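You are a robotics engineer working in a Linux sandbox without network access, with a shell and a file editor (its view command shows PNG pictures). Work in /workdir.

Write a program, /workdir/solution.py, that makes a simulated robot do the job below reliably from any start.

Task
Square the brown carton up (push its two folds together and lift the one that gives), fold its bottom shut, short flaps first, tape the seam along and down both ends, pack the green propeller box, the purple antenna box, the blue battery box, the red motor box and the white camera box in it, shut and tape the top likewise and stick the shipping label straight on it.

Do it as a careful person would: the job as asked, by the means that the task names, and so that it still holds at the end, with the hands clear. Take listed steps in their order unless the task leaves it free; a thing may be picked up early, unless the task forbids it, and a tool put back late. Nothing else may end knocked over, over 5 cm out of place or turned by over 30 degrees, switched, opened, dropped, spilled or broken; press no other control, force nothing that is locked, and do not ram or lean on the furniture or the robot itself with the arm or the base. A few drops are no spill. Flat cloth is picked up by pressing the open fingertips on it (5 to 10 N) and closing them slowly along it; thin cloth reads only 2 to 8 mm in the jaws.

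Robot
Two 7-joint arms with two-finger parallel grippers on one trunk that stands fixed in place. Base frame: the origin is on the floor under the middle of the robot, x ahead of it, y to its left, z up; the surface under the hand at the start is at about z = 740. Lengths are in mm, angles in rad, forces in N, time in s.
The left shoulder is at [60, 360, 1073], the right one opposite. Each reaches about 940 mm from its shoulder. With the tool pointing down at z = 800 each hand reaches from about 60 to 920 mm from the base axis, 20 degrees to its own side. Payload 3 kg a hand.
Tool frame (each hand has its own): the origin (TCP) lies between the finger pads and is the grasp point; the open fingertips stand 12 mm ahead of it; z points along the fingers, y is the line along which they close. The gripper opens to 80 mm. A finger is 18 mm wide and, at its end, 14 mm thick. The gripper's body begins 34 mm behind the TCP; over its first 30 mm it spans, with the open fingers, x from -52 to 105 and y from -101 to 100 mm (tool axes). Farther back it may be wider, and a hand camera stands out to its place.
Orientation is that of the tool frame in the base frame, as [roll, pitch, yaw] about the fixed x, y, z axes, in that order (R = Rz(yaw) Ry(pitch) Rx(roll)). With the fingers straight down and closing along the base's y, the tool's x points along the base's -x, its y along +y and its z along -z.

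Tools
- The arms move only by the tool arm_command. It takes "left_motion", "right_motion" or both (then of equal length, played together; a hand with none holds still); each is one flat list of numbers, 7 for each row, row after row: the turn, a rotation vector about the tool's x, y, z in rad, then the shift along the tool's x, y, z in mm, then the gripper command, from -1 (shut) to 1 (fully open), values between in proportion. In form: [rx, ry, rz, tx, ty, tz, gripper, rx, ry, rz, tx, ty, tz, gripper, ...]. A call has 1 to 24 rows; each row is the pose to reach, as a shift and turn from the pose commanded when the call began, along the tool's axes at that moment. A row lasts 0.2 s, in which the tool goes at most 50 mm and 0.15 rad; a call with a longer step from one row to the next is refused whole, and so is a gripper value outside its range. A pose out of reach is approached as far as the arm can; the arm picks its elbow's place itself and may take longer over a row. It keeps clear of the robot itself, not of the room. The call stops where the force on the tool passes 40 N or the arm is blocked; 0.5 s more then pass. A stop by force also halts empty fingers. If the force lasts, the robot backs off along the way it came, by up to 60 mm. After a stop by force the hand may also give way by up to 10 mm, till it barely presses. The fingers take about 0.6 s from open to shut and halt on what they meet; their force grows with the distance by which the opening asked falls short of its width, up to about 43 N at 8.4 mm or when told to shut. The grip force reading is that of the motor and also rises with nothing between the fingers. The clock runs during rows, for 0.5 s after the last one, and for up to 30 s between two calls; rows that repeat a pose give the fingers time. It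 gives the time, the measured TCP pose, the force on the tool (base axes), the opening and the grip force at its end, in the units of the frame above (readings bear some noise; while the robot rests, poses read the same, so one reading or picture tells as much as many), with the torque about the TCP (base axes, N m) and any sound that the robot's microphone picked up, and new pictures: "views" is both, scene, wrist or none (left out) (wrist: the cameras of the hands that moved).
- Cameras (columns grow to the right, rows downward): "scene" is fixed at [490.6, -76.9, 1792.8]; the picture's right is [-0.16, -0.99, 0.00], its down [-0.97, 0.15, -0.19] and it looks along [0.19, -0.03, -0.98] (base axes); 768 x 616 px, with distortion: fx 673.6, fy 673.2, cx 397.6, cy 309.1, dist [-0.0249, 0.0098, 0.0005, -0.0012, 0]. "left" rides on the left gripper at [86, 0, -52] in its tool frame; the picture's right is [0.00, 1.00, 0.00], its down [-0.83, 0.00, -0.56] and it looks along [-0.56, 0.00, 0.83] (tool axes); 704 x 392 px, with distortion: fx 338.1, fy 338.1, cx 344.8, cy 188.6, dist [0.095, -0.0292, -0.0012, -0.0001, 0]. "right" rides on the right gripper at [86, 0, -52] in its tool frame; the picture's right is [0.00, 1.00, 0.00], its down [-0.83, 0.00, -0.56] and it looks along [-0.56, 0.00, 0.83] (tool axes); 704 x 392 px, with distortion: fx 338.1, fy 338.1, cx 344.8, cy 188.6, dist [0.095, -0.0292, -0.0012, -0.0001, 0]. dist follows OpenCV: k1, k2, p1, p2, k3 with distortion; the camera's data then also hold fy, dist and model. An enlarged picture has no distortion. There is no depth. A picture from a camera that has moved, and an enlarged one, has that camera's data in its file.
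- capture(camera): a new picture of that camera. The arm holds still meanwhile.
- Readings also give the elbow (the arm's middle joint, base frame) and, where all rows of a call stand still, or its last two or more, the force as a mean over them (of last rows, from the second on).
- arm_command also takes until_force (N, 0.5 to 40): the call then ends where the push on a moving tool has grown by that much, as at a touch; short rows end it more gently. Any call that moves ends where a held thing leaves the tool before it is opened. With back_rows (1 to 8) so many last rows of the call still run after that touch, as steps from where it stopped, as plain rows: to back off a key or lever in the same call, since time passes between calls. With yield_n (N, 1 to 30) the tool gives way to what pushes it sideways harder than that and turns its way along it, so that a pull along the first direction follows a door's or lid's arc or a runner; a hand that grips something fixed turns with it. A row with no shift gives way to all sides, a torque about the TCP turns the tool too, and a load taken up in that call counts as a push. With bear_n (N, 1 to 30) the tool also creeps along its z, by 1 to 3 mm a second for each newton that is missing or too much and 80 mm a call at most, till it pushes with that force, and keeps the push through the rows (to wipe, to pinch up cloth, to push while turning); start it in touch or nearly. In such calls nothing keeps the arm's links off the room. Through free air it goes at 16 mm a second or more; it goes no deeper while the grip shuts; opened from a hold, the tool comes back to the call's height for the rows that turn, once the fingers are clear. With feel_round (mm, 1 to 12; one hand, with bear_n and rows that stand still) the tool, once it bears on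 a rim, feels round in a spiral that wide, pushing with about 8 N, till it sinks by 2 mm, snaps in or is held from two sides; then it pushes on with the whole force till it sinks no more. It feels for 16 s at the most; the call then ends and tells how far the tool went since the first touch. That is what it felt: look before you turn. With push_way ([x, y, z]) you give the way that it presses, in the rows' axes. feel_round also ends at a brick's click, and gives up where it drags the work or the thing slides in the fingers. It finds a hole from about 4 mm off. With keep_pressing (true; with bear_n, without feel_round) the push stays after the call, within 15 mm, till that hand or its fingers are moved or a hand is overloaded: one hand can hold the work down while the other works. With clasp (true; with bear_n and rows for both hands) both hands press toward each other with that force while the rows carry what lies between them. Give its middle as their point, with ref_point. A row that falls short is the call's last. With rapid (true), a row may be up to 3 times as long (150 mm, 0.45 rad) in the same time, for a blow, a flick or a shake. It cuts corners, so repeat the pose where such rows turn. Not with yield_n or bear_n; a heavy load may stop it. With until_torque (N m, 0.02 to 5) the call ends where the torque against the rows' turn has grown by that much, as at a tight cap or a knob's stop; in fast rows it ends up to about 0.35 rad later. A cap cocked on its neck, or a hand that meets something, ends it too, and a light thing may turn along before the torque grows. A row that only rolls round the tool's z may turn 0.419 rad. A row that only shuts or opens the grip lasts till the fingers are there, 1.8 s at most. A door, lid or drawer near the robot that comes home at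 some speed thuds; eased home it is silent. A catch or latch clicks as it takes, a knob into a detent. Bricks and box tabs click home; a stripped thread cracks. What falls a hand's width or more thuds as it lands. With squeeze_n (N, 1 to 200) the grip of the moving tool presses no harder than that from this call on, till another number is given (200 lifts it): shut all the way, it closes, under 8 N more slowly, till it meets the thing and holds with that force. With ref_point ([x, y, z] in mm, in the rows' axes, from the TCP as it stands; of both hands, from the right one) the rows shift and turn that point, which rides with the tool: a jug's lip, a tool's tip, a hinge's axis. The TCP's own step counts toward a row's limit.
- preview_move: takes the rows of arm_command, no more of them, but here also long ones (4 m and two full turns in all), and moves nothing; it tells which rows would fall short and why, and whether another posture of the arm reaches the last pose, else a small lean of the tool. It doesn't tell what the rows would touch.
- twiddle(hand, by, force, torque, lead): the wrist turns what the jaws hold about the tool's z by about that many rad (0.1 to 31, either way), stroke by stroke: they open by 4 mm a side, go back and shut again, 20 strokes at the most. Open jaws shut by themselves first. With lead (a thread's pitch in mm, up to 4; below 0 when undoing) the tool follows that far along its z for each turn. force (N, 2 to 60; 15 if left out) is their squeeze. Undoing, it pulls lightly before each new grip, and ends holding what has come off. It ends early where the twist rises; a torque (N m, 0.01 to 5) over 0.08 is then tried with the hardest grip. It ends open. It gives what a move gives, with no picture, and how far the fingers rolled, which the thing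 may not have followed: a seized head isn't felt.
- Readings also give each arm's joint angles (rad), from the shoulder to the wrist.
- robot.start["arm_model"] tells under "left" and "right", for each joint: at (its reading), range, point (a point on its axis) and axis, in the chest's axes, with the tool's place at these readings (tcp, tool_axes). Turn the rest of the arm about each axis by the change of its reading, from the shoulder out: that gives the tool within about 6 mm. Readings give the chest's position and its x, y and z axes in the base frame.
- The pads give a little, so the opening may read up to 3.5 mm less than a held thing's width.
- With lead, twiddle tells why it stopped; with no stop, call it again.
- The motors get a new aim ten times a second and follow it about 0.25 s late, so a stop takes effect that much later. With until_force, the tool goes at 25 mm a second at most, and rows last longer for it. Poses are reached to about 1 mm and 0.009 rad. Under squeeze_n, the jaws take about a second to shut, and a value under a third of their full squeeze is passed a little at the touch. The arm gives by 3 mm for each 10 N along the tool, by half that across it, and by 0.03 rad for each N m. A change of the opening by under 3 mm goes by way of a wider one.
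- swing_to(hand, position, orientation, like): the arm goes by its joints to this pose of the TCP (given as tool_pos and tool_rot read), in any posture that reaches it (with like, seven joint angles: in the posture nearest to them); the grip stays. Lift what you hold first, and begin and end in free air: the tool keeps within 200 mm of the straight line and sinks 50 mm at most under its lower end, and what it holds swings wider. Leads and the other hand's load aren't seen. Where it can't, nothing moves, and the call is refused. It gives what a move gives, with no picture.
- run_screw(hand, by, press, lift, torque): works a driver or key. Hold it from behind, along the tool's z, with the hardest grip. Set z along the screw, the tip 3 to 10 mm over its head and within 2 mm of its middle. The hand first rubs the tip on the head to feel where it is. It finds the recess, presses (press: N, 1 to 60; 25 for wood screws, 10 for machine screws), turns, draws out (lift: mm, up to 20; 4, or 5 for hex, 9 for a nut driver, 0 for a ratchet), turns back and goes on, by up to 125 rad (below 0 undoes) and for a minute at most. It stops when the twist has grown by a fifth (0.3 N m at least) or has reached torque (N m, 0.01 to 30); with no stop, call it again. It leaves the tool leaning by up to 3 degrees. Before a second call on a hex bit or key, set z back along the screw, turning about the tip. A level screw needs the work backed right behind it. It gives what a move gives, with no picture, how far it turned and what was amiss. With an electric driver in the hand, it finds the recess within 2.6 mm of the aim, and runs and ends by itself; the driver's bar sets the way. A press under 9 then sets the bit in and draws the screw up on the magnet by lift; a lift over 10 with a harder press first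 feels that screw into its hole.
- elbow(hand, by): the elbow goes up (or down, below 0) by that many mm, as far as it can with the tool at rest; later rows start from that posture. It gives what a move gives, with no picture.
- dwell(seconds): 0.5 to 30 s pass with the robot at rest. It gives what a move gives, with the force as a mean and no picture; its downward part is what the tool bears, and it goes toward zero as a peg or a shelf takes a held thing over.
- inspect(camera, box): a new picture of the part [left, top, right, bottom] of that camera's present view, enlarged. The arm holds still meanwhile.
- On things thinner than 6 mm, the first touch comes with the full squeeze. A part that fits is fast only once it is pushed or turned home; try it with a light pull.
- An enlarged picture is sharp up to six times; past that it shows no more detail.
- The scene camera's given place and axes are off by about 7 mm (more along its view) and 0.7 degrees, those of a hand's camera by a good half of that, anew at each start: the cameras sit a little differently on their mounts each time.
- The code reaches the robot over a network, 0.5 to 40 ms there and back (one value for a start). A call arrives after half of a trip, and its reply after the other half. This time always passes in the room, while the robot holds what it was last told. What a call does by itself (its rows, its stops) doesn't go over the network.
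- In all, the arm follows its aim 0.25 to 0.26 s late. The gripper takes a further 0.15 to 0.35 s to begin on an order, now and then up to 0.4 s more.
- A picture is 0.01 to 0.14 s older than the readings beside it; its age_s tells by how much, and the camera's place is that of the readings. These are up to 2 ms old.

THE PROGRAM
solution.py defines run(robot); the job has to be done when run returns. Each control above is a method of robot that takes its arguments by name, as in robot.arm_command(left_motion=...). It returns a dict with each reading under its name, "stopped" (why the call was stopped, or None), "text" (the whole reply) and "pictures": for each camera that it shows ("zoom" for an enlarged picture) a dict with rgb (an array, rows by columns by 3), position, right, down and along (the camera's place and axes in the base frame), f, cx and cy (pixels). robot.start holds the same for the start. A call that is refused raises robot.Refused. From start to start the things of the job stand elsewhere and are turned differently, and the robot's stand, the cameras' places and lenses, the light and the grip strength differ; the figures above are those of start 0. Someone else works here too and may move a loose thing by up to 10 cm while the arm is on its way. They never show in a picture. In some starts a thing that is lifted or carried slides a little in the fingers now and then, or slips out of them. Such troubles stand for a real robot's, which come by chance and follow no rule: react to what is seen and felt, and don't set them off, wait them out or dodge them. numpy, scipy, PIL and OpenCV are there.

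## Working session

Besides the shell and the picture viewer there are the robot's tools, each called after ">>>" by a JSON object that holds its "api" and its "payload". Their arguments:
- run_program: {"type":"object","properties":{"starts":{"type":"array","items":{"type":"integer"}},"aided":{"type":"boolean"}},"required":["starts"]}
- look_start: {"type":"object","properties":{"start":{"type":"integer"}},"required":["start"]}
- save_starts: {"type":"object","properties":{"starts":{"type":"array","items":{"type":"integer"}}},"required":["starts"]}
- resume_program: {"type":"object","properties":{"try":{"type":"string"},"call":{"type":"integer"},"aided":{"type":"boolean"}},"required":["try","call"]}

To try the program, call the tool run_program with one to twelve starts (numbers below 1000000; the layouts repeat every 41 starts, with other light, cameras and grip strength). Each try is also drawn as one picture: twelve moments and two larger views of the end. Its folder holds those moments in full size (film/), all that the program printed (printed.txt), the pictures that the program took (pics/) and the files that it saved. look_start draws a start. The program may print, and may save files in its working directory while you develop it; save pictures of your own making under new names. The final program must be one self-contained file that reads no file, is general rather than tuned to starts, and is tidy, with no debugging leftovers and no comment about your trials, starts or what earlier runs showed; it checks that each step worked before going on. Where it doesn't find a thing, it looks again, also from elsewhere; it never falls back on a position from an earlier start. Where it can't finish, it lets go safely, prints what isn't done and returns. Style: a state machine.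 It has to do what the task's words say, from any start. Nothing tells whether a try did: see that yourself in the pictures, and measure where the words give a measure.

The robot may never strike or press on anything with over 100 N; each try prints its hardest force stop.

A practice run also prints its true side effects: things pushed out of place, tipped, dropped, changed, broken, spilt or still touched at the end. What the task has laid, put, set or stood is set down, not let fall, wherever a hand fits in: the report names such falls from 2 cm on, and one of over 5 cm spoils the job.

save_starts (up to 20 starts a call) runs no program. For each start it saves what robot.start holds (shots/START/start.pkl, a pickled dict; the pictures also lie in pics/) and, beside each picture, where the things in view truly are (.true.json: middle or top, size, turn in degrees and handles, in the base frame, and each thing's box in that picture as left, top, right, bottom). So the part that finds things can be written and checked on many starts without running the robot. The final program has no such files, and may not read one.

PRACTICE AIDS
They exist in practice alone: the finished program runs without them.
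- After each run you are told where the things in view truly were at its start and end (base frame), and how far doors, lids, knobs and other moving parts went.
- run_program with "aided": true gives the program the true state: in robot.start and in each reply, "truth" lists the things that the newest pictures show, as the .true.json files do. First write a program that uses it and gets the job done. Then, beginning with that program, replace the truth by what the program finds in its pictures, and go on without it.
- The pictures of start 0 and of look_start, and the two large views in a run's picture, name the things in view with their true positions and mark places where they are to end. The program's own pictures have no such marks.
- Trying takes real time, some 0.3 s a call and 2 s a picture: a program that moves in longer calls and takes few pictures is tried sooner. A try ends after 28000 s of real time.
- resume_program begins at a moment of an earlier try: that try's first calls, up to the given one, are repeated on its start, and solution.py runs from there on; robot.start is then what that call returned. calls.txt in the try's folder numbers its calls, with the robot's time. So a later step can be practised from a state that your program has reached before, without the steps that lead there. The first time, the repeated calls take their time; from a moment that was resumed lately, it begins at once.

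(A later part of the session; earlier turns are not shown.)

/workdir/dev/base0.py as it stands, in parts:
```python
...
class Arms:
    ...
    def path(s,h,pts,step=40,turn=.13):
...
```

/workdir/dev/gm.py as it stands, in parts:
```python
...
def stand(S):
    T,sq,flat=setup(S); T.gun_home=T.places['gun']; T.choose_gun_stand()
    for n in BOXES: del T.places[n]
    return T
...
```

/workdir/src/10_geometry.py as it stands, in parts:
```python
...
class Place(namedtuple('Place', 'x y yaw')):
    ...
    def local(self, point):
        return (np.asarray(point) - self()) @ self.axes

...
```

```bash
cd /workdir; cat dev/gm.py; cat dev/mv.py | head -50; cat dev/x5.py; cat dev/wrap.py; cat dev/near.py | head -40
```

```text
"""gun stands and planned gun recoveries from random falls"""
import sys; sys.path.insert(0,'/workdir/dev')
from mv import *
def stand(S):
    T,sq,flat=setup(S); T.gun_home=T.places['gun']; T.choose_gun_stand()
    for n in BOXES: del T.places[n]
    return T
if __name__=='__main__':
  if len(sys.argv)==1:
    for S in range(41):
        T=stand(S)
        if T.gun_stand!=T.gun_home:
            cb=Carton('inverted',T.spot,(90,90,0,0)).blocks(); m=T.gun_move(T.gun_stand,cb)
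            print(S,np.round(T.gun_home),np.round(T.gun_stand),round(T.room_between_arms(T.spot,T.gun_stand)),m.way,round(clearance(T.rim('gun',T.gun_stand),T.fixtures(['gun']))))
  else:
    for k in range(*map(int,sys.argv[1].split(':'))):
        rng=np.random.default_rng(k); S=k%41; T=stand(S); cb=Carton('inverted',T.spot,AJAR).blocks()
        while 1:
            p=T.spot.moved(rng.uniform(-200,300),rng.uniform(-380,-60))._replace(yaw=rng.uniform(-180,180)); T.lies['gun']=GUN_LIES[rng.integers(4)]
            if clearance(T.rim('gun',p),T.obstacles('gun',cb))>3 and p.y>T.gun_home.y-100 and p.x>T.edge+60: break
        T.places['gun']=p; out=[]; t0=time.time()
        try:
            for i in range(6):
                m=T.gun_move(T.gun_stand,cb); out.append('%s %s%s'%(m.hand[0],m.way,np.round(m.place).astype(int).tolist())); T.places['gun']=m.place
                if m.way in('low','high'): break
            else: out.append('LOOP')
        except Trouble as e: out.append('TROUBLE')
        print(k,T.lies['gun'].roll,np.round(p).astype(int).tolist(),'%.0fs'%(time.time()-t0),' '.join(out).replace(', ',','),flush=True)
"""list the planned moves of boxes for layouts"""
import sys; sys.path.insert(0,'/workdir/dev')
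from lib import *
import time, os
LL=pickle.load(open('/workdir/dev/lay.pkl','rb'))
cache='/workdir/dev/spots.pkl'
SP=pickle.load(open(cache,'rb')) if os.path.exists(cache) else {}
def setup(S):
    L=LL[S]; T=Table(); T.edge=L['edge']
    for k in ('gun',*T.shapes,*BOXES): T.places[k]=Place(*L[k])
    if S not in SP:
        T.choose_spot(); SP[S]=(tuple(T.spot),tuple(T.choose_squaring_place())); pickle.dump(SP,open(cache,'wb'))
    T.spot=Place(*SP[S][0]); return T,Place(*SP[S][1]),Place(*L['flat'])
def fmt(m,T): return '%s:%s%s%s->%s'%(m.name,m.hand[0],'' if m.way!='dragged' else ' DRAG',np.round(T.places[m.name]).astype(int).tolist(),np.round(m.place).astype(int).tolist())
if __name__=='__main__':
  for S in [int(a) for a in sys.argv[1:]] or range(41):
    T,sq,flat=setup(S); out=[]; t0=time.time()
    try:
        for i in range(20):
            route=T.choose_route(flat,sq)
            needed=np.vstack([balls_within(np.vstack(T.work_balls()),T.spot),T.sweep(route),balls_within(T.squaring_balls(),sq)])
            room=lambda n,p: clearance(needed,placed(T.shape(n).hull,p))
            names=[n for n in BOXES if room(n,T.places[n])<8 or not T.packing_grasp(n,T.places[n],T.spot)]
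            if not names: break
            m=T.rearrangement(names,lambda n,p: room(n,p)>25 and T.packing_grasp(n,p,T.spot),placed(flat_shape().hull,flat))
            out.append(fmt(m,T)); T.places[m.name]=m.place
        out.append('|')
        cb=placed(carton_shape('upright',SPREAD).blocks,T.spot)
        for n in BOXES:
            for i in range(8):
                if T.packing_grasp(n,T.places[n],T.spot): break
                m=T.rearrangement([n],lambda b,p:T.packing_grasp(b,p,T.spot),cb); out.append(fmt(m,T)); T.places[m.name]=m.place
            del T.places[n]
    except Trouble as e: out.append('TROUBLE %s'%e)
    print(S,'%.0fs'%(time.time()-t0),' '.join(out).replace(', ',','),flush=True)
# practice of the recovery: open the fingers at a random row of the gun's way
_N=[0]; _rng=[None]
def _drop(j):
    _N[0]+=1; j.visits.clear(); j.taped=False; _TR.clear()
    if j.robot.t>T_END: raise _Stop
    _rng[0]=_rng[0] or np.random.default_rng(int(j.table.gun_home.x*100))
    table,arms,(att,place,_,_)=j.table,j.arms,j.carton
    _log('STATE drop call',j.robot.n,'t %.0f'%j.robot.t); j.rest('left')
    grasp=j.reach_for('gun','right',gun_grasp().within(table.places['gun']),np.array([0,-60,120]))
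    way=table.choose_gun_way(grasp,j.carton); j.pick_up('right',grasp,22,200)
    R=lambda x,up,lean,y=0: gun_pose(x,top_of(att)+up,lean,y).within(place)
    rows=arms._rows({'right':way},30,8.4)[0]['right']; a=arms.aim['right']; arms.aim['right']=rows[-1]
    n=len(rows); rows+=[rows[-1]]*2+arms._rows({'right':[drawn_in('right',R(70,70,0,-150)),R(FAR_WALL+20,35,FAR_LEAN),R(FAR_WALL+20,-10,FAR_LEAN)]},48,8.4)[0]['right']; arms.aim['right']=a
    k=int(_rng[0].integers(12,min(len(rows)-3,33))); _log('   DROP row',k,'of',n,len(rows))
    rows=rows[:k]+[r.opened(45) for r in rows[k:k+3]]
    try:
        if len(rows)>24: arms.go('right',*rows[:12],loaded=True); rows=rows[12:]
        arms.go('right',*rows,loaded=True)
    except Trouble: pass
    j.loads={}; j.taped=True; j.let_go()
    return 'fetch_gun'
T_END=820
_ct=Job.check_tape
Job.flip=_drop
Job.check_tape=lambda j: _drop(j) if _N[0] else _ct(j)


# ======== development logging (not part of the final program)
import re as _re, json as _json, time as _time, hashlib as _hl, traceback as _tb, sys as _sys
from numpy import array, float32, float64
_LOG = open('log.txt', 'w')
def _log(*a): print(*a, file=_LOG, flush=True)
def _r(v, n=1): return np.round(np.array(v, float), n).tolist()
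class _Robot:
    def __init__(s, robot):
        s._r, s.start, s.Refused, s.n, s.t, s.truth = robot, robot.start, robot.Refused, FIRST_CALL, 0, {}
    def __getattr__(s, name):
        def call(**kw):
            r = getattr(s._r, name)(**kw); s.n += 1; s.t = r.get('time', s.t)
            f = _sys._getframe(1); st = []
            while f and f.f_code.co_name != 'run':
                st.append('%s:%d' % (f.f_code.co_name, f.f_lineno)); f = f.f_back
            st = [x for x in st[::-1] if not x.startswith(('move:', 'go:', '_', '<', 'wrapped'))]
            t = '%d t%.0f %s %s' % (s.n, s.t, name if name != 'arm_command' else '', '>'.join(st))
            if name == 'capture':
                tr = r.get('truth') or []
                s.truth.update({x['name'].replace('brown carton', 'c'): x for x in tr})
                open('truth.jsonl', 'a').write(_json.dumps([s.n, kw['camera'], tr, s.job_state()]) + '\n')
                t += ' ' + kw['camera']
            else:
                for h in HANDS:
                    if h + '_motion' in kw or kw.get('hand') == h:
                        t += ' | %s %s F%s o%.1f q%s' % (h[0].upper(), _r(r[h + '_tool_pos']), _r(r[h + '_contact_force']), r[h + '_opening'], _r(r[h + '_joint angles'], 2))
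                    elif np.linalg.norm(r[h + '_contact_force']) > 3.5: t += ' | (%s F%s)' % (h[0], _r(r[h + '_contact_force'], 0))
                odd = [l for l in r['text'].split('\n') if l.strip() and not _re.match(r'(time|left_|right_|chest|truth|stopped|\w+ joints allow|stops so far)', l)]
                if odd: t += ' TEXT ' + ' // '.join(odd).replace('out of reach, approached as far as the arm can', 'OOR')[:330]
                if r.get('stopped'): t += ' STOP ' + r['stopped'][:110]
                if r.get('sound'): t += ' SOUND ' + str(r['sound'])
            _log(t)
            return r
        return call
    def job_state(s):
        j = s.job
        return {'mounts': {h: [m.tolist() for m in v] for h, v in j.eyes.mounts.items()}, 'wood': {h: v.tolist() for h, v in j.eyes.wood.items()},
                'carton': j.carton and [j.carton.attitude, list(j.carton.place), list(j.carton.flaps), j.carton.skew], 'open': {h: j.arms.opening(h) for h in HANDS}}
def _true_carton(T):
    try:
        v = T['c']; out = 'true y%.0f t%s ' % (v['yaw'], v.get('tilt'))
        w = [np.array(T[k]['centre']) for k in ('c left wall', 'c right wall') if k in T]
        if len(w) == 2: out += 'mid%s ' % _r((w[0] + w[1])[:2] / 2)
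        return out + ' '.join('%s=%g' % (''.join(x[0] for x in n.split()[1:]), v['now']) for n, v in sorted(T.items()) if 'now' in v and abs(v['now']) > 3)
    except KeyError: return ''
def _wrap(cls, name, after):
    old = getattr(cls, name)
    def wrapped(self, *a, **k):
        t0 = _time.process_time(); r = old(self, *a, **k); after(self, a, r, _time.process_time() - t0); return r
    setattr(cls, name, wrapped)
def _fc(j, a, r, t):
    _log('     fit', r[0].attitude, _r(r[0].place), _r(r[0].flaps, 0), 'skew %.1f ev %.2f rad %d cpu %.1f' % (r[0].skew, r[1], a[2], t)); j._ev = max(getattr(j, '_ev', 0), r[1])
_wrap(Job, 'fit_carton', _fc)
def _lc(j, a, r, t):
    c = j.carton; _log('   FIT', c.attitude[:3], _r(c.place), *([] if c.attitude == 'flat' else [[int(x) for x in c.flaps], 'sk%.0f' % c.skew]), 'ev %.2f cpu %.0f' % (j._ev, t), _true_carton(j.robot.truth)); j._ev = 0
_wrap(Job, 'locate_carton', _lc)
def _rec(j, a, r, t):
    n = a[0]; tr = [v for k, v in j.robot.truth.items() if k.startswith({'gun': 'red tape', 'feeder': 'shipping', 'red': 'red motor'}.get(n, n))]
    p = j.table.places.get(n); e = [999]
    if r and tr: e = [*(p.xy - tr[0]['centre'][:2]), wrap(p.yaw - tr[0]['yaw'], 90)]
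    _log('     rec' if max(np.abs(e)) < 4 else '   REC', n, r, _r(p or []), *([j.table.lies[n].roll] if n == 'gun' else []), 'err', _r(e), 'cpu %.1f' % t, 'true', tr and (tr[0]['centre'], tr[0]['yaw'] + 90 * (n != 'gun'), tr[0].get('tilt')))
_wrap(Job, 'recognise', _rec)
_wrap(Table, 'rearrangement', lambda j, a, r, t: _log('   MOVE', r.name, r.hand, r.way, _r(r.start.point), _r(r.place), 'cpu %.1f' % t))
_wrap(Table, 'gun_move', lambda j, a, r, t: _log('   MOVE', r.name, j.lies['gun'].roll, _r(j.places['gun'], 0), r.hand, r.way, _r(r.start.point), _r(r.place), 'cpu %.1f' % t))
_wrap(Table, 'choose_squaring_place', lambda j, a, r, t: _log('   PLAN edge', j.edge, 'spot', _r(j.spot), 'sq', _r(r), 'home', _r(j.gun_home), 'stand', _r(j.gun_stand), {k: _r(j.places[k], 0) for k in ('board', 'shirts')}))
_wrap(Eyes, 'trim', lambda j, a, r, t: _log('     MOUNT', a[0], _r(np.degrees(Rotation.from_matrix(j.mounts[a[0]][0]).as_rotvec()), 2), _r(j.mounts[a[0]][1])))
_wrap(Eyes, 'mount', lambda j, a, r, t: _log('     MOUNT0' if r else '   MOUNT0', a[0], r, _r(np.degrees(Rotation.from_matrix(j.mounts[a[0]][0]).as_rotvec()), 2), _r(j.mounts[a[0]][1])))
def _wrapf(name, fmt):
    old = globals()[name]
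    def wrapped(*a, **k):
        r = old(*a, **k); s = fmt(a, r)
        if s: _log('    ' if name == 'sure' else '  ', name, s)
        return r
    globals()[name] = wrapped
_wrapf('sure', lambda a, r: a[0] and '%s e%.2f c%.2f s%.2f' % (_r(a[0].place), a[0].edges, a[0].colour, a[0].seen))
_wrapf('tape_cover', lambda a, r: '%.2f' % r)
_wrapf('area_inside', lambda a, r: r and '%s %d' % (a[1], r))
def _snapshot(j):
    with np.printoptions(threshold=10 ** 9, precision=6, linewidth=10 ** 9):
        return repr({'job': {k: getattr(j, k) for k in ('carton', 'squaring_place', 'route', 'loads', 'clasping', 'todo', 'look_alike', 'taped')}, 'eyes': {'mounts': j.eyes.mounts, 'wood': j.eyes.wood},
                     'table': {k: getattr(j.table, k) for k in ('edge', 'lies', 'places', 'spot', 'gun_home', 'gun_stand')}, 'arms': {'aim': j.arms.aim}})
class _Stop(BaseException): pass
def _state(name):
    old = getattr(Job, name)
    def wrapped(j):
        if name == STOP_AT[0]:
            STOP_AT[1] -= 1
        open('states.jsonl', 'a').write(_json.dumps([j.robot.n, name, _snapshot(j)]) + '\n')
        if name == STOP_AT[0] and STOP_AT[1] <= 0: raise _Stop
        _log('STATE', name, 'call', j.robot.n, 't %.0f' % j.robot.t)
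        try: return old(j)
        except Exception as e:
            _log('TROUBLE', name, repr(e)); _TR.append(1)
            if len(_TR) > MAX_TROUBLE: print('dev stop:', name, e, 'call', j.robot.n); _log(_tb.format_exc()); raise _Stop
            raise
    setattr(Job, name, wrapped)
_TR = []
for _n in [n for n in vars(Job)][list(vars(Job)).index('survey'):]:
    if callable(vars(Job)[_n]) and not _n.startswith('_'): _state(_n)
def run(robot):
    global SAVED, FIRST_CALL
    if SAVED:
        SAVED = min(SAVED, key=lambda x: abs(x[3] - robot.start['time'])); FIRST_CALL = SAVED[0]
        for h in HANDS: robot.start.setdefault('pictures', {})[h] = robot.capture(camera=h)['pictures'][h]
        FIRST_CALL += 2
    r = _Robot(robot); j = r.job = Job(r)
    if SAVED:
        d = eval(SAVED[2])
        for k, o in (('job', j), ('eyes', j.eyes), ('table', j.table), ('arms', j.arms)): vars(o).update(d[k])
        j.table.lies.update(d['table'].get('sizes', {})); j.table.gun_home = j.table.gun_home or j.table.places['gun']
        if j.table.gun_stand is None: j.table.choose_gun_stand()
    try: j.run(*SAVED[1:2])
    except _Stop: pass
    except Exception: _log(_tb.format_exc()); print(_tb.format_exc()[-600:])
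    print('end t %.0f calls %d' % (r.t, r.n))
import re,glob,sys
exec(open('/workdir/dev/kin.py').read())
def pts(h,q):
    t,R,P,A=KK[h].fk(q); z=R[:,2]
    # elbow, wrist centre, joint-7 centre
    w7=t-207*z; w6=P[5]-A[5]*((P[5]-w7)@A[5]); el=P[3]-A[3]*((P[3]-P[1])@A[3])
    return dict(t=t,R=R,el=el,w6=w6,w7=w7,a6=A[5],sh=P[1])
def seg(a,b,n=8): return a+(b-a)*np.linspace(0,1,n)[:,None]
def parts(p):
    return {'fore':seg(p['el'],p['w6'],12),'w6':seg(p['w6']-40*p['a6'],p['w6']+40*p['a6'],3),'w7':seg(p['w7']-60*p['R'][:,2],p['w7']+70*p['R'][:,2],5),'hand':seg(p['t']-70*p['R'][:,2]-80*p['R'][:,1],p['t']-70*p['R'][:,2]+80*p['R'][:,1],5),'cam':(p['t']+p['R']@[91,0,-62])[None]}
def dist(ql,qr):
    L,R=parts(pts('left',ql)),parts(pts('right',qr))
    return sorted((round(np.linalg.norm(L[a][:,None]-R[b],axis=-1).min()),a,b) for a in L for b in R)
if __name__=='__main__':
  for lg in sorted(glob.glob('/workdir/runs/07[1-9]*/log.txt')+glob.glob('/workdir/runs/0[89]*/log.txt')):
    q={}; best=None
    for l in open(lg):
        for m in re.finditer(r'\| ([LR]) \[.*?q(\[.*?\])',l): q[m[1]]=np.array(eval(m[2]))
        if re.match(r'\d+ t\d+ +take_gun',l) and len(q)==2:
            d=dist(q['L'],q['R']); b='blocked' in l
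            if b or best is None or d[0]<best[0][0]: best=(d,b,l.split()[0],q['L'],q['R'])
        elif best and l.startswith(('STATE','TROUBLE')):
            if best[0][0][0]<300: print(lg.split('/')[-2],best[2],'BLOCK' if best[1] else 'ok',best[0][:3],best[3][:3],best[4][:3])
            best=None
```

```bash
cd /workdir; export OMP_NUM_THREADS=1; cat > dev/geo1.py <<'E'
import sys; sys.path.insert(0,'/workdir/dev')
from gm import *
for S in range(41):
    T=stand(S); sp=T.spot; g=T.gun_stand; l=sp.local(g())
    b=sp.local(T.places['board']())
    print(S,'edge',round(T.edge),'spot',np.round(sp).astype(int).tolist(),'x-e',round(sp.x-T.edge),'stand',np.round(g).astype(int).tolist(),'loc',np.round(l[:2]).astype(int).tolist(),round(g.yaw-sp.yaw),'board',np.round(T.places['board']).astype(int).tolist(),'loc',np.round(b[:2]).astype(int).tolist())
E
python dev/geo1.py; grep -h "the held thing left" -r runs/07[0-8]*/log.txt | grep -E "take_gun|tape|put_gun" | grep -v TROUBLE | cut -c1-170
```

```text
0 edge 338 spot [538, -110, 30] x-e 200 stand [688, -537, 10] loc [-83, -445] -20 board [921, -298, 1] loc [238, -354]
1 edge 340 spot [538, -185, 26] x-e 198 stand [714, -607, -15] loc [-26, -456] -41 board [909, -389, 0] loc [244, -346]
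2 edge 240 spot [550, -140, 26] x-e 310 stand [686, -555, 6] loc [-59, -432] -20 board [835, -248, 2] loc [209, -222]
3 edge 240 spot [526, -200, 23] x-e 286 stand [581, -496, 24] loc [-65, -294] 1 board [812, -352, 3] loc [204, -251]
4 edge 240 spot [550, -155, 26] x-e 310 stand [758, -476, 0] loc [46, -380] -26 board [824, -175, -4] loc [237, -138]
5 edge 378 spot [550, -65, 30] x-e 172 stand [722, -464, -4] loc [-51, -432] -34 board [935, -260, -8] loc [236, -361]
6 edge 340 spot [538, -185, 26] x-e 198 stand [668, -648, 12] loc [-86, -474] -14 board [915, -342, -3] loc [270, -307]
7 edge 340 spot [550, -155, 26] x-e 210 stand [827, -562, 6] loc [71, -487] -20 board [903, -263, 3] loc [270, -252]
8 edge 240 spot [526, -200, 23] x-e 286 stand [732, -622, 31] loc [25, -469] 8 board [792, -220, -6] loc [237, -122]
9 edge 290 spot [550, -155, 26] x-e 260 stand [680, -585, 3] loc [-72, -444] -23 board [878, -235, -1] loc [260, -215]
10 edge 290 spot [538, -110, 30] x-e 248 stand [694, -531, 9] loc [-76, -442] -21 board [854, -178, 3] loc [240, -217]
11 edge 290 spot [526, -170, 26] x-e 236 stand [691, -602, -1] loc [-41, -460] -27 board [874, -294, 1] loc [258, -264]
12 edge 340 spot [550, -155, 26] x-e 210 stand [723, -585, 5] loc [-33, -462] -21 board [925, -288, 1] loc [279, -284]
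13 edge 390 spot [550, -140, 26] x-e 160 stand [751, -459, -8] loc [41, -375] -34 board [943, -147, 1] loc [350, -178]
14 edge 290 spot [550, -155, 26] x-e 260 stand [782, -557, 8] loc [32, -463] -18 board [853, -239, 5] loc [236, -208]
15 edge 290 spot [550, -170, 26] x-e 260 stand [685, -538, 14] loc [-40, -390] -12 board [879, -273, -2] loc [251, -237]
16 edge 240 spot [538, -110, 30] x-e 298 stand [636, -534, 18] loc [-127, -416] -12 board [831, -295, 5] loc [161, -307]
17 edge 290 spot [538, -170, 26] x-e 248 stand [751, -474, 14] loc [58, -367] -12 board [830, -163, -2] loc [266, -122]
18 edge 290 spot [526, -125, 30] x-e 236 stand [637, -529, 10] loc [-106, -406] -20 board [836, -335, -1] loc [164, -337]
19 edge 290 spot [550, -170, 26] x-e 260 stand [649, -535, -1] loc [-71, -371] -27 board [867, -324, -2] loc [217, -278]
20 edge 390 spot [550, -170, 26] x-e 160 stand [758, -499, 4] loc [43, -387] -22 board [953, -203, -2] loc [348, -206]
21 edge 240 spot [550, -185, 26] x-e 310 stand [625, -505, 19] loc [-73, -320] -7 board [820, -256, 2] loc [212, -182]
22 edge 279 spot [538, -95, 30] x-e 259 stand [695, -495, 1] loc [-64, -425] -29 board [870, -187, -1] loc [242, -245]
23 edge 290 spot [562, -125, 26] x-e 272 stand [609, -528, 16] loc [-134, -383] -10 board [881, -263, 0] loc [226, -264]
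24 edge 290 spot [538, -185, 26] x-e 248 stand [754, -535, 0] loc [41, -410] -26 board [859, -226, -4] loc [271, -177]
25 edge 290 spot [550, -80, 30] x-e 260 stand [620, -362, 24] loc [-80, -279] -6 board [845, -220, 5] loc [185, -269]
26 edge 240 spot [526, -170, 26] x-e 286 stand [703, -569, 2] loc [-16, -437] -24 board [788, -250, 5] loc [200, -187]
27 edge 340 spot [538, -95, 30] x-e 198 stand [649, -496, -13] loc [-104, -403] -43 board [909, -299, 3] loc [220, -362]
28 edge 290 spot [538, -95, 30] x-e 248 stand [740, -500, 7] loc [-28, -452] -23 board [876, -175, -1] loc [253, -238]
29 edge 359 spot [550, -170, 26] x-e 191 stand [831, -484, 8] loc [116, -405] -18 board [937, -166, -4] loc [350, -166]
30 edge 340 spot [526, -200, 23] x-e 186 stand [727, -537, 10] loc [53, -389] -13 board [928, -277, 1] loc [340, -227]
31 edge 273 spot [526, -110, 30] x-e 253 stand [673, -495, 11] loc [-65, -407] -19 board [826, -172, -1] loc [229, -204]
32 edge 390 spot [550, -155, 26] x-e 160 stand [785, -558, 13] loc [35, -465] -13 board [970, -256, 0] loc [333, -275]
33 edge 240 spot [526, -200, 23] x-e 286 stand [687, -532, 24] loc [19, -368] 1 board [796, -221, -6] loc [241, -125]
34 edge 340 spot [526, -185, 26] x-e 186 stand [755, -602, 5] loc [23, -475] -21 board [899, -305, 3] loc [283, -272]
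35 edge 240 spot [514, -155, 26] x-e 274 stand [580, -452, 24] loc [-71, -296] -2 board [807, -215, -8] loc [237, -182]
36 edge 240 spot [526, -230, 26] x-e 286 stand [632, -657, 9] loc [-92, -430] -17 board [819, -351, 3] loc [211, -237]
37 edge 240 spot [550, -185, 26] x-e 310 stand [616, -488, 24] loc [-74, -301] -2 board [818, -286, 2] loc [197, -208]
38 edge 240 spot [526, -170, 26] x-e 286 stand [743, -494, 0] loc [53, -386] -26 board [776, -174, -1] loc [222, -113]
39 edge 290 spot [550, -155, 26] x-e 260 stand [628, -542, -6] loc [-99, -383] -32 board [857, -348, 3] loc [191, -308]
40 edge 340 spot [550, -65, 30] x-e 210 stand [692, -382, 12] loc [-35, -345] -18 board [903, -223, 1] loc [227, -313]
433 t821  tape:1963 | (l F[0.0, 1.0, 7.0]) | R [501.7, -578.2, 1109.1] F[0.8, 0.2, -1.4] o0.3 q[-0.0, -0.37, -0.48, 2.4, 0.04, 0.79, -0.65] TEXT heard: thud STOP stopped 
291 t546  tape:1991 | L [513.0, -139.2, 954.0] F[-0.5, 0.9, 1.7] o49.5 q[0.53, 0.4, 0.3, 2.0, 2.45, 0.41, 0.39] | (r F[-0.0, 1.0, 4.0]) STOP stopped in row 3 (right hand)
167 t312  take_gun:1933 | (l F[1.0, -0.0, 9.0]) | R [531.3, -471.3, 1062.9] F[-0.1, -0.3, -0.2] o0.2 q[-0.65, -0.34, 0.4, 2.53, 0.35, 0.63, -0.48] TEXT heard: thud STOP s
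143 t271  tape:2081 | (l F[-1.0, 1.0, 8.0]) | R [700.9, -148.4, 1157.0] F[-0.4, 3.2, 0.7] o0.1 q[-0.04, 0.63, 0.07, 1.22, 1.11, 1.84, 1.06] STOP stopped in row 9 (right h
219 t411  take_gun:2052 | (l F[1.0, -1.0, 8.0]) | R [635.8, -366.0, 959.2] F[-0.5, -0.4, -1.0] o0.0 q[-0.05, 0.63, -0.23, 1.53, 0.72, 1.79, 0.42] STOP stopped in row 16 (
399 t763  take_gun:2052 | (l F[-0.0, 2.0, 7.0]) | R [728.2, -469.5, 913.3] F[-0.4, 0.1, 0.6] o0.0 q[-0.01, 0.8, -0.33, 1.29, 0.5, 1.45, -0.1] STOP stopped in row 10 (righ
```

```bash
cd /workdir; for f in runs/0[4-7]*/log.txt; do grep -H -E "^TROUBLE (take_gun|tape|put_gun|fetch_gun).*held thing" $f | cut -c1-130; done; grep -l "held thing" runs/0[0-6]*/calls.txt runs/0[0-6]*/printed.txt 2>/dev/null | head -30
```

```text
runs/054_start17/log.txt:TROUBLE tape Trouble('stopped in row 13 (right hand): the held thing left the tool; the commanded pose is
runs/069_start2/log.txt:TROUBLE tape Trouble('stopped in row 3 (right hand): the held thing left the tool; the commanded pose is n
runs/071_start15/log.txt:TROUBLE tape Trouble('stopped in row 1 (right hand): the held thing left the tool; the commanded pose is 
runs/071_start33/log.txt:TROUBLE tape Trouble('stopped in row 3 (right hand): the held thing left the tool; the commanded pose is 
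runs/071_start35/log.txt:TROUBLE take_gun Trouble('stopped in row 13 (right hand): the held thing left the tool; the commanded pos
runs/078_start13/log.txt:TROUBLE tape Trouble('stopped in row 9 (right hand): the held thing left the tool; the commanded pose is 
runs/078_start39/log.txt:TROUBLE take_gun Trouble('stopped in row 16 (right hand): the held thing left the tool; the commanded pos
runs/078_start7/log.txt:TROUBLE take_gun Trouble('stopped in row 10 (right hand): the held thing left the tool; the commanded pose
runs/079_start2/log.txt:TROUBLE take_gun Trouble('stopped in row 11 (right hand): the held thing left the tool; the commanded pose
runs/039_start21/printed.txt
runs/054_start13/printed.txt
runs/054_start17/printed.txt
runs/054_start25/printed.txt
runs/069_start15/printed.txt
runs/069_start2/printed.txt
runs/069_start28/printed.txt
runs/069_start39/printed.txt
```

```bash
cd /workdir; grep -H -B3 -E "STOP stopped in row [0-9]+ \((right|left) hand\): the held" runs/0[5-7]*/log.txt | grep -E "take_gun|tape|put_gun" | sed -E 's/q\[[^]]*\]//g' | cut -c6-230 | head -50
```

```text
054_start17/log.txt-126 t226  take_gun:1895>pick_up:1604>grip:1189 | (l F[-1.0, 2.0, 16.0]) | R [765.3, -536.7, 773.0] F[-0.5, -0.2, -0.3] o22.1 
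054_start17/log.txt-127 t230  take_gun:1896 | (l F[-0.0, 2.0, 16.0]) | R [501.0, -580.0, 1114.3] F[0.0, 0.2, -4.7] o22.1 
054_start17/log.txt-STATE tape call 127 t 230
054_start17/log.txt:128 t233  tape:1921 | (l F[-3.0, 0.0, 9.0]) | R [616.1, -337.8, 1154.2] F[0.5, 0.6, -0.6] o0.0  TEXT heard: thud //  STOP stopped in row 13 (right hand): the held thing left the tool; the commanded pose is
069_start2/log.txt-161 t316  tape:1970 | (l F[0.0, 2.0, 22.0]) | R [353.8, -228.8, 1041.6] F[-2.7, -1.7, -2.5] o22.1  TEXT heard: snap
069_start2/log.txt-162 t317  tape:1971 | (l F[-0.0, 1.0, 22.0]) | R [330.7, -241.6, 1041.5] F[1.2, -0.3, -3.5] o22.1 
069_start2/log.txt-163 t320  tape:1972 | (l F[-1.0, 1.0, 22.0]) | R [601.4, -340.5, 1159.3] F[-0.1, 0.3, -1.1] o3.7  TEXT heard: thud
069_start2/log.txt:164 t321  tape:1973 | L [482.6, -65.7, 962.7] F[-1.3, 0.0, 2.0] o49.7  | (r F[-2.0, 3.0, 4.0]) STOP stopped in row 3 (right hand): the held thing left the tool; the commanded pose is now the measured one
071_start15/log.txt-431 t816  take_gun:1932>pick_up:1638>grip:1215 | (l F[-2.0, 2.0, 14.0]) | R [640.5, -577.9, 769.4] F[1.8, -0.7, 2.8] o21.8 
071_start15/log.txt-432 t820  take_gun:1933 | (l F[-1.0, 2.0, 14.0]) | R [500.9, -579.2, 1109.3] F[0.0, 0.5, 0.4] o0.3  TEXT heard: thud
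071_start15/log.txt-STATE tape call 432 t 820
071_start15/log.txt:433 t821  tape:1963 | (l F[0.0, 1.0, 7.0]) | R [501.7, -578.2, 1109.1] F[0.8, 0.2, -1.4] o0.3  TEXT heard: thud STOP stopped in row 1 (right hand): the held thing left the tool; the commanded pose is now t
071_start33/log.txt-288 t541  tape:1988 | (l F[1.0, 0.0, 15.0]) | R [365.7, -274.7, 1044.7] F[-2.3, -1.7, -1.6] o22.4  TEXT heard: snap
071_start33/log.txt-289 t543  tape:1989 | (l F[1.0, 0.0, 15.0]) | R [339.2, -286.9, 1044.0] F[-0.6, 0.2, -4.5] o22.0 
071_start33/log.txt-290 t545  tape:1990 | (l F[0.0, 1.0, 16.0]) | R [595.1, -415.3, 1163.9] F[0.7, 0.2, 0.1] o0.0  TEXT heard: thud
071_start33/log.txt:291 t546  tape:1991 | L [513.0, -139.2, 954.0] F[-0.5, 0.9, 1.7] o49.5  | (r F[-0.0, 1.0, 4.0]) STOP stopped in row 3 (right hand): the held thing left the tool; the commanded pose is now the measured one
071_start35/log.txt-164 t306  take_gun:1932>pick_up:1635 | (l F[-0.0, -0.0, 12.0]) | R [531.0, -439.2, 792.3] F[-0.7, -0.1, -0.3] o60.3 
071_start35/log.txt-165 t307  take_gun:1932>pick_up:1636 | (l F[2.0, 2.0, 13.0]) | R [538.9, -439.5, 770.9] F[-1.0, 0.5, 0.0] o60.3 
071_start35/log.txt-166 t309  take_gun:1932>pick_up:1638>grip:1215 | (l F[0.0, 1.0, 12.0]) | R [539.1, -439.5, 770.9] F[0.2, 0.3, 1.4] o21.7 
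071_start35/log.txt:167 t312  take_gun:1933 | (l F[1.0, -0.0, 9.0]) | R [531.3, -471.3, 1062.9] F[-0.1, -0.3, -0.2] o0.2  TEXT heard: thud STOP stopped in row 13 (right hand): the held thing left the tool; the commanded pose 
078_start13/log.txt-141 t264  take_gun:2051>pick_up:1751>grip:1266 | (l F[-3.0, -0.0, 14.0]) | R [713.1, -470.5, 770.2] F[-1.5, -0.4, 0.4] o22.1 
078_start13/log.txt-142 t268  take_gun:2052 | (l F[-2.0, -2.0, 15.0]) | R [652.7, -307.1, 958.6] F[-0.1, -0.1, -3.8] o21.6 
078_start13/log.txt-STATE tape call 142 t 268
078_start13/log.txt:143 t271  tape:2081 | (l F[-1.0, 1.0, 8.0]) | R [700.9, -148.4, 1157.0] F[-0.4, 3.2, 0.7] o0.1  STOP stopped in row 9 (right hand): the held thing left the tool; the commanded pose is now the measured one
078_start39/log.txt-216 t403  take_gun:2051>pick_up:1748 | (l F[-1.0, 2.0, 12.0]) | R [578.6, -556.4, 792.6] F[-0.5, -0.2, -0.3] o60.2 
078_start39/log.txt-217 t404  take_gun:2051>pick_up:1749 | (l F[-0.0, 1.0, 13.0]) | R [585.5, -556.7, 768.8] F[-0.7, 1.1, 3.4] o60.2 
078_start39/log.txt-218 t407  take_gun:2051>pick_up:1751>grip:1266 | (l F[1.0, 0.0, 12.0]) | R [585.6, -557.1, 768.5] F[0.1, 1.3, -0.7] o22.1 
078_start39/log.txt:219 t411  take_gun:2052 | (l F[1.0, -1.0, 8.0]) | R [635.8, -366.0, 959.2] F[-0.5, -0.4, -1.0] o0.0  STOP stopped in row 16 (right hand): the held thing left the tool; the commanded pose is now the measure
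078_start7/log.txt-396 t757  take_gun:2051>pick_up:1748 | (l F[-1.0, -1.0, 13.0]) | R [782.0, -587.8, 792.7] F[0.0, 0.7, 1.0] o60.0 
078_start7/log.txt-397 t759  take_gun:2051>pick_up:1749 | (l F[0.0, -1.0, 12.0]) | R [789.8, -587.4, 770.3] F[-1.8, -0.3, 2.2] o60.0 
078_start7/log.txt-398 t761  take_gun:2051>pick_up:1751>grip:1266 | (l F[0.0, -1.0, 12.0]) | R [790.0, -586.9, 768.8] F[1.4, -1.4, 2.5] o21.8 
078_start7/log.txt:399 t763  take_gun:2052 | (l F[-0.0, 2.0, 7.0]) | R [728.2, -469.5, 913.3] F[-0.4, 0.1, 0.6] o0.0  STOP stopped in row 10 (right hand): the held thing left the tool; the commanded pose is now the measured o
079_start2/log.txt-166 t342  take_gun:2143>pick_up:1820 | (l F[-1.0, -2.0, 12.0]) | R [632.1, -569.8, 792.2] F[-0.1, 1.0, 0.6] o60.0 
079_start2/log.txt-167 t343  take_gun:2143>pick_up:1821 | (l F[-3.0, -1.0, 13.0]) | R [639.4, -568.5, 770.7] F[1.3, -0.1, 0.2] o60.0 
079_start2/log.txt-168 t345  take_gun:2143>pick_up:1823>grip:1276 | (l F[-1.0, -2.0, 12.0]) | R [639.1, -569.1, 771.0] F[0.0, 0.6, 2.2] o21.8 
079_start2/log.txt:169 t348  take_gun:2144 | (l F[0.0, -1.0, 8.0]) | R [635.3, -433.2, 932.8] F[-0.8, -0.8, -0.3] o0.2  STOP stopped in row 11 (right hand): the held thing left the tool; the commanded pose is now the measured
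```

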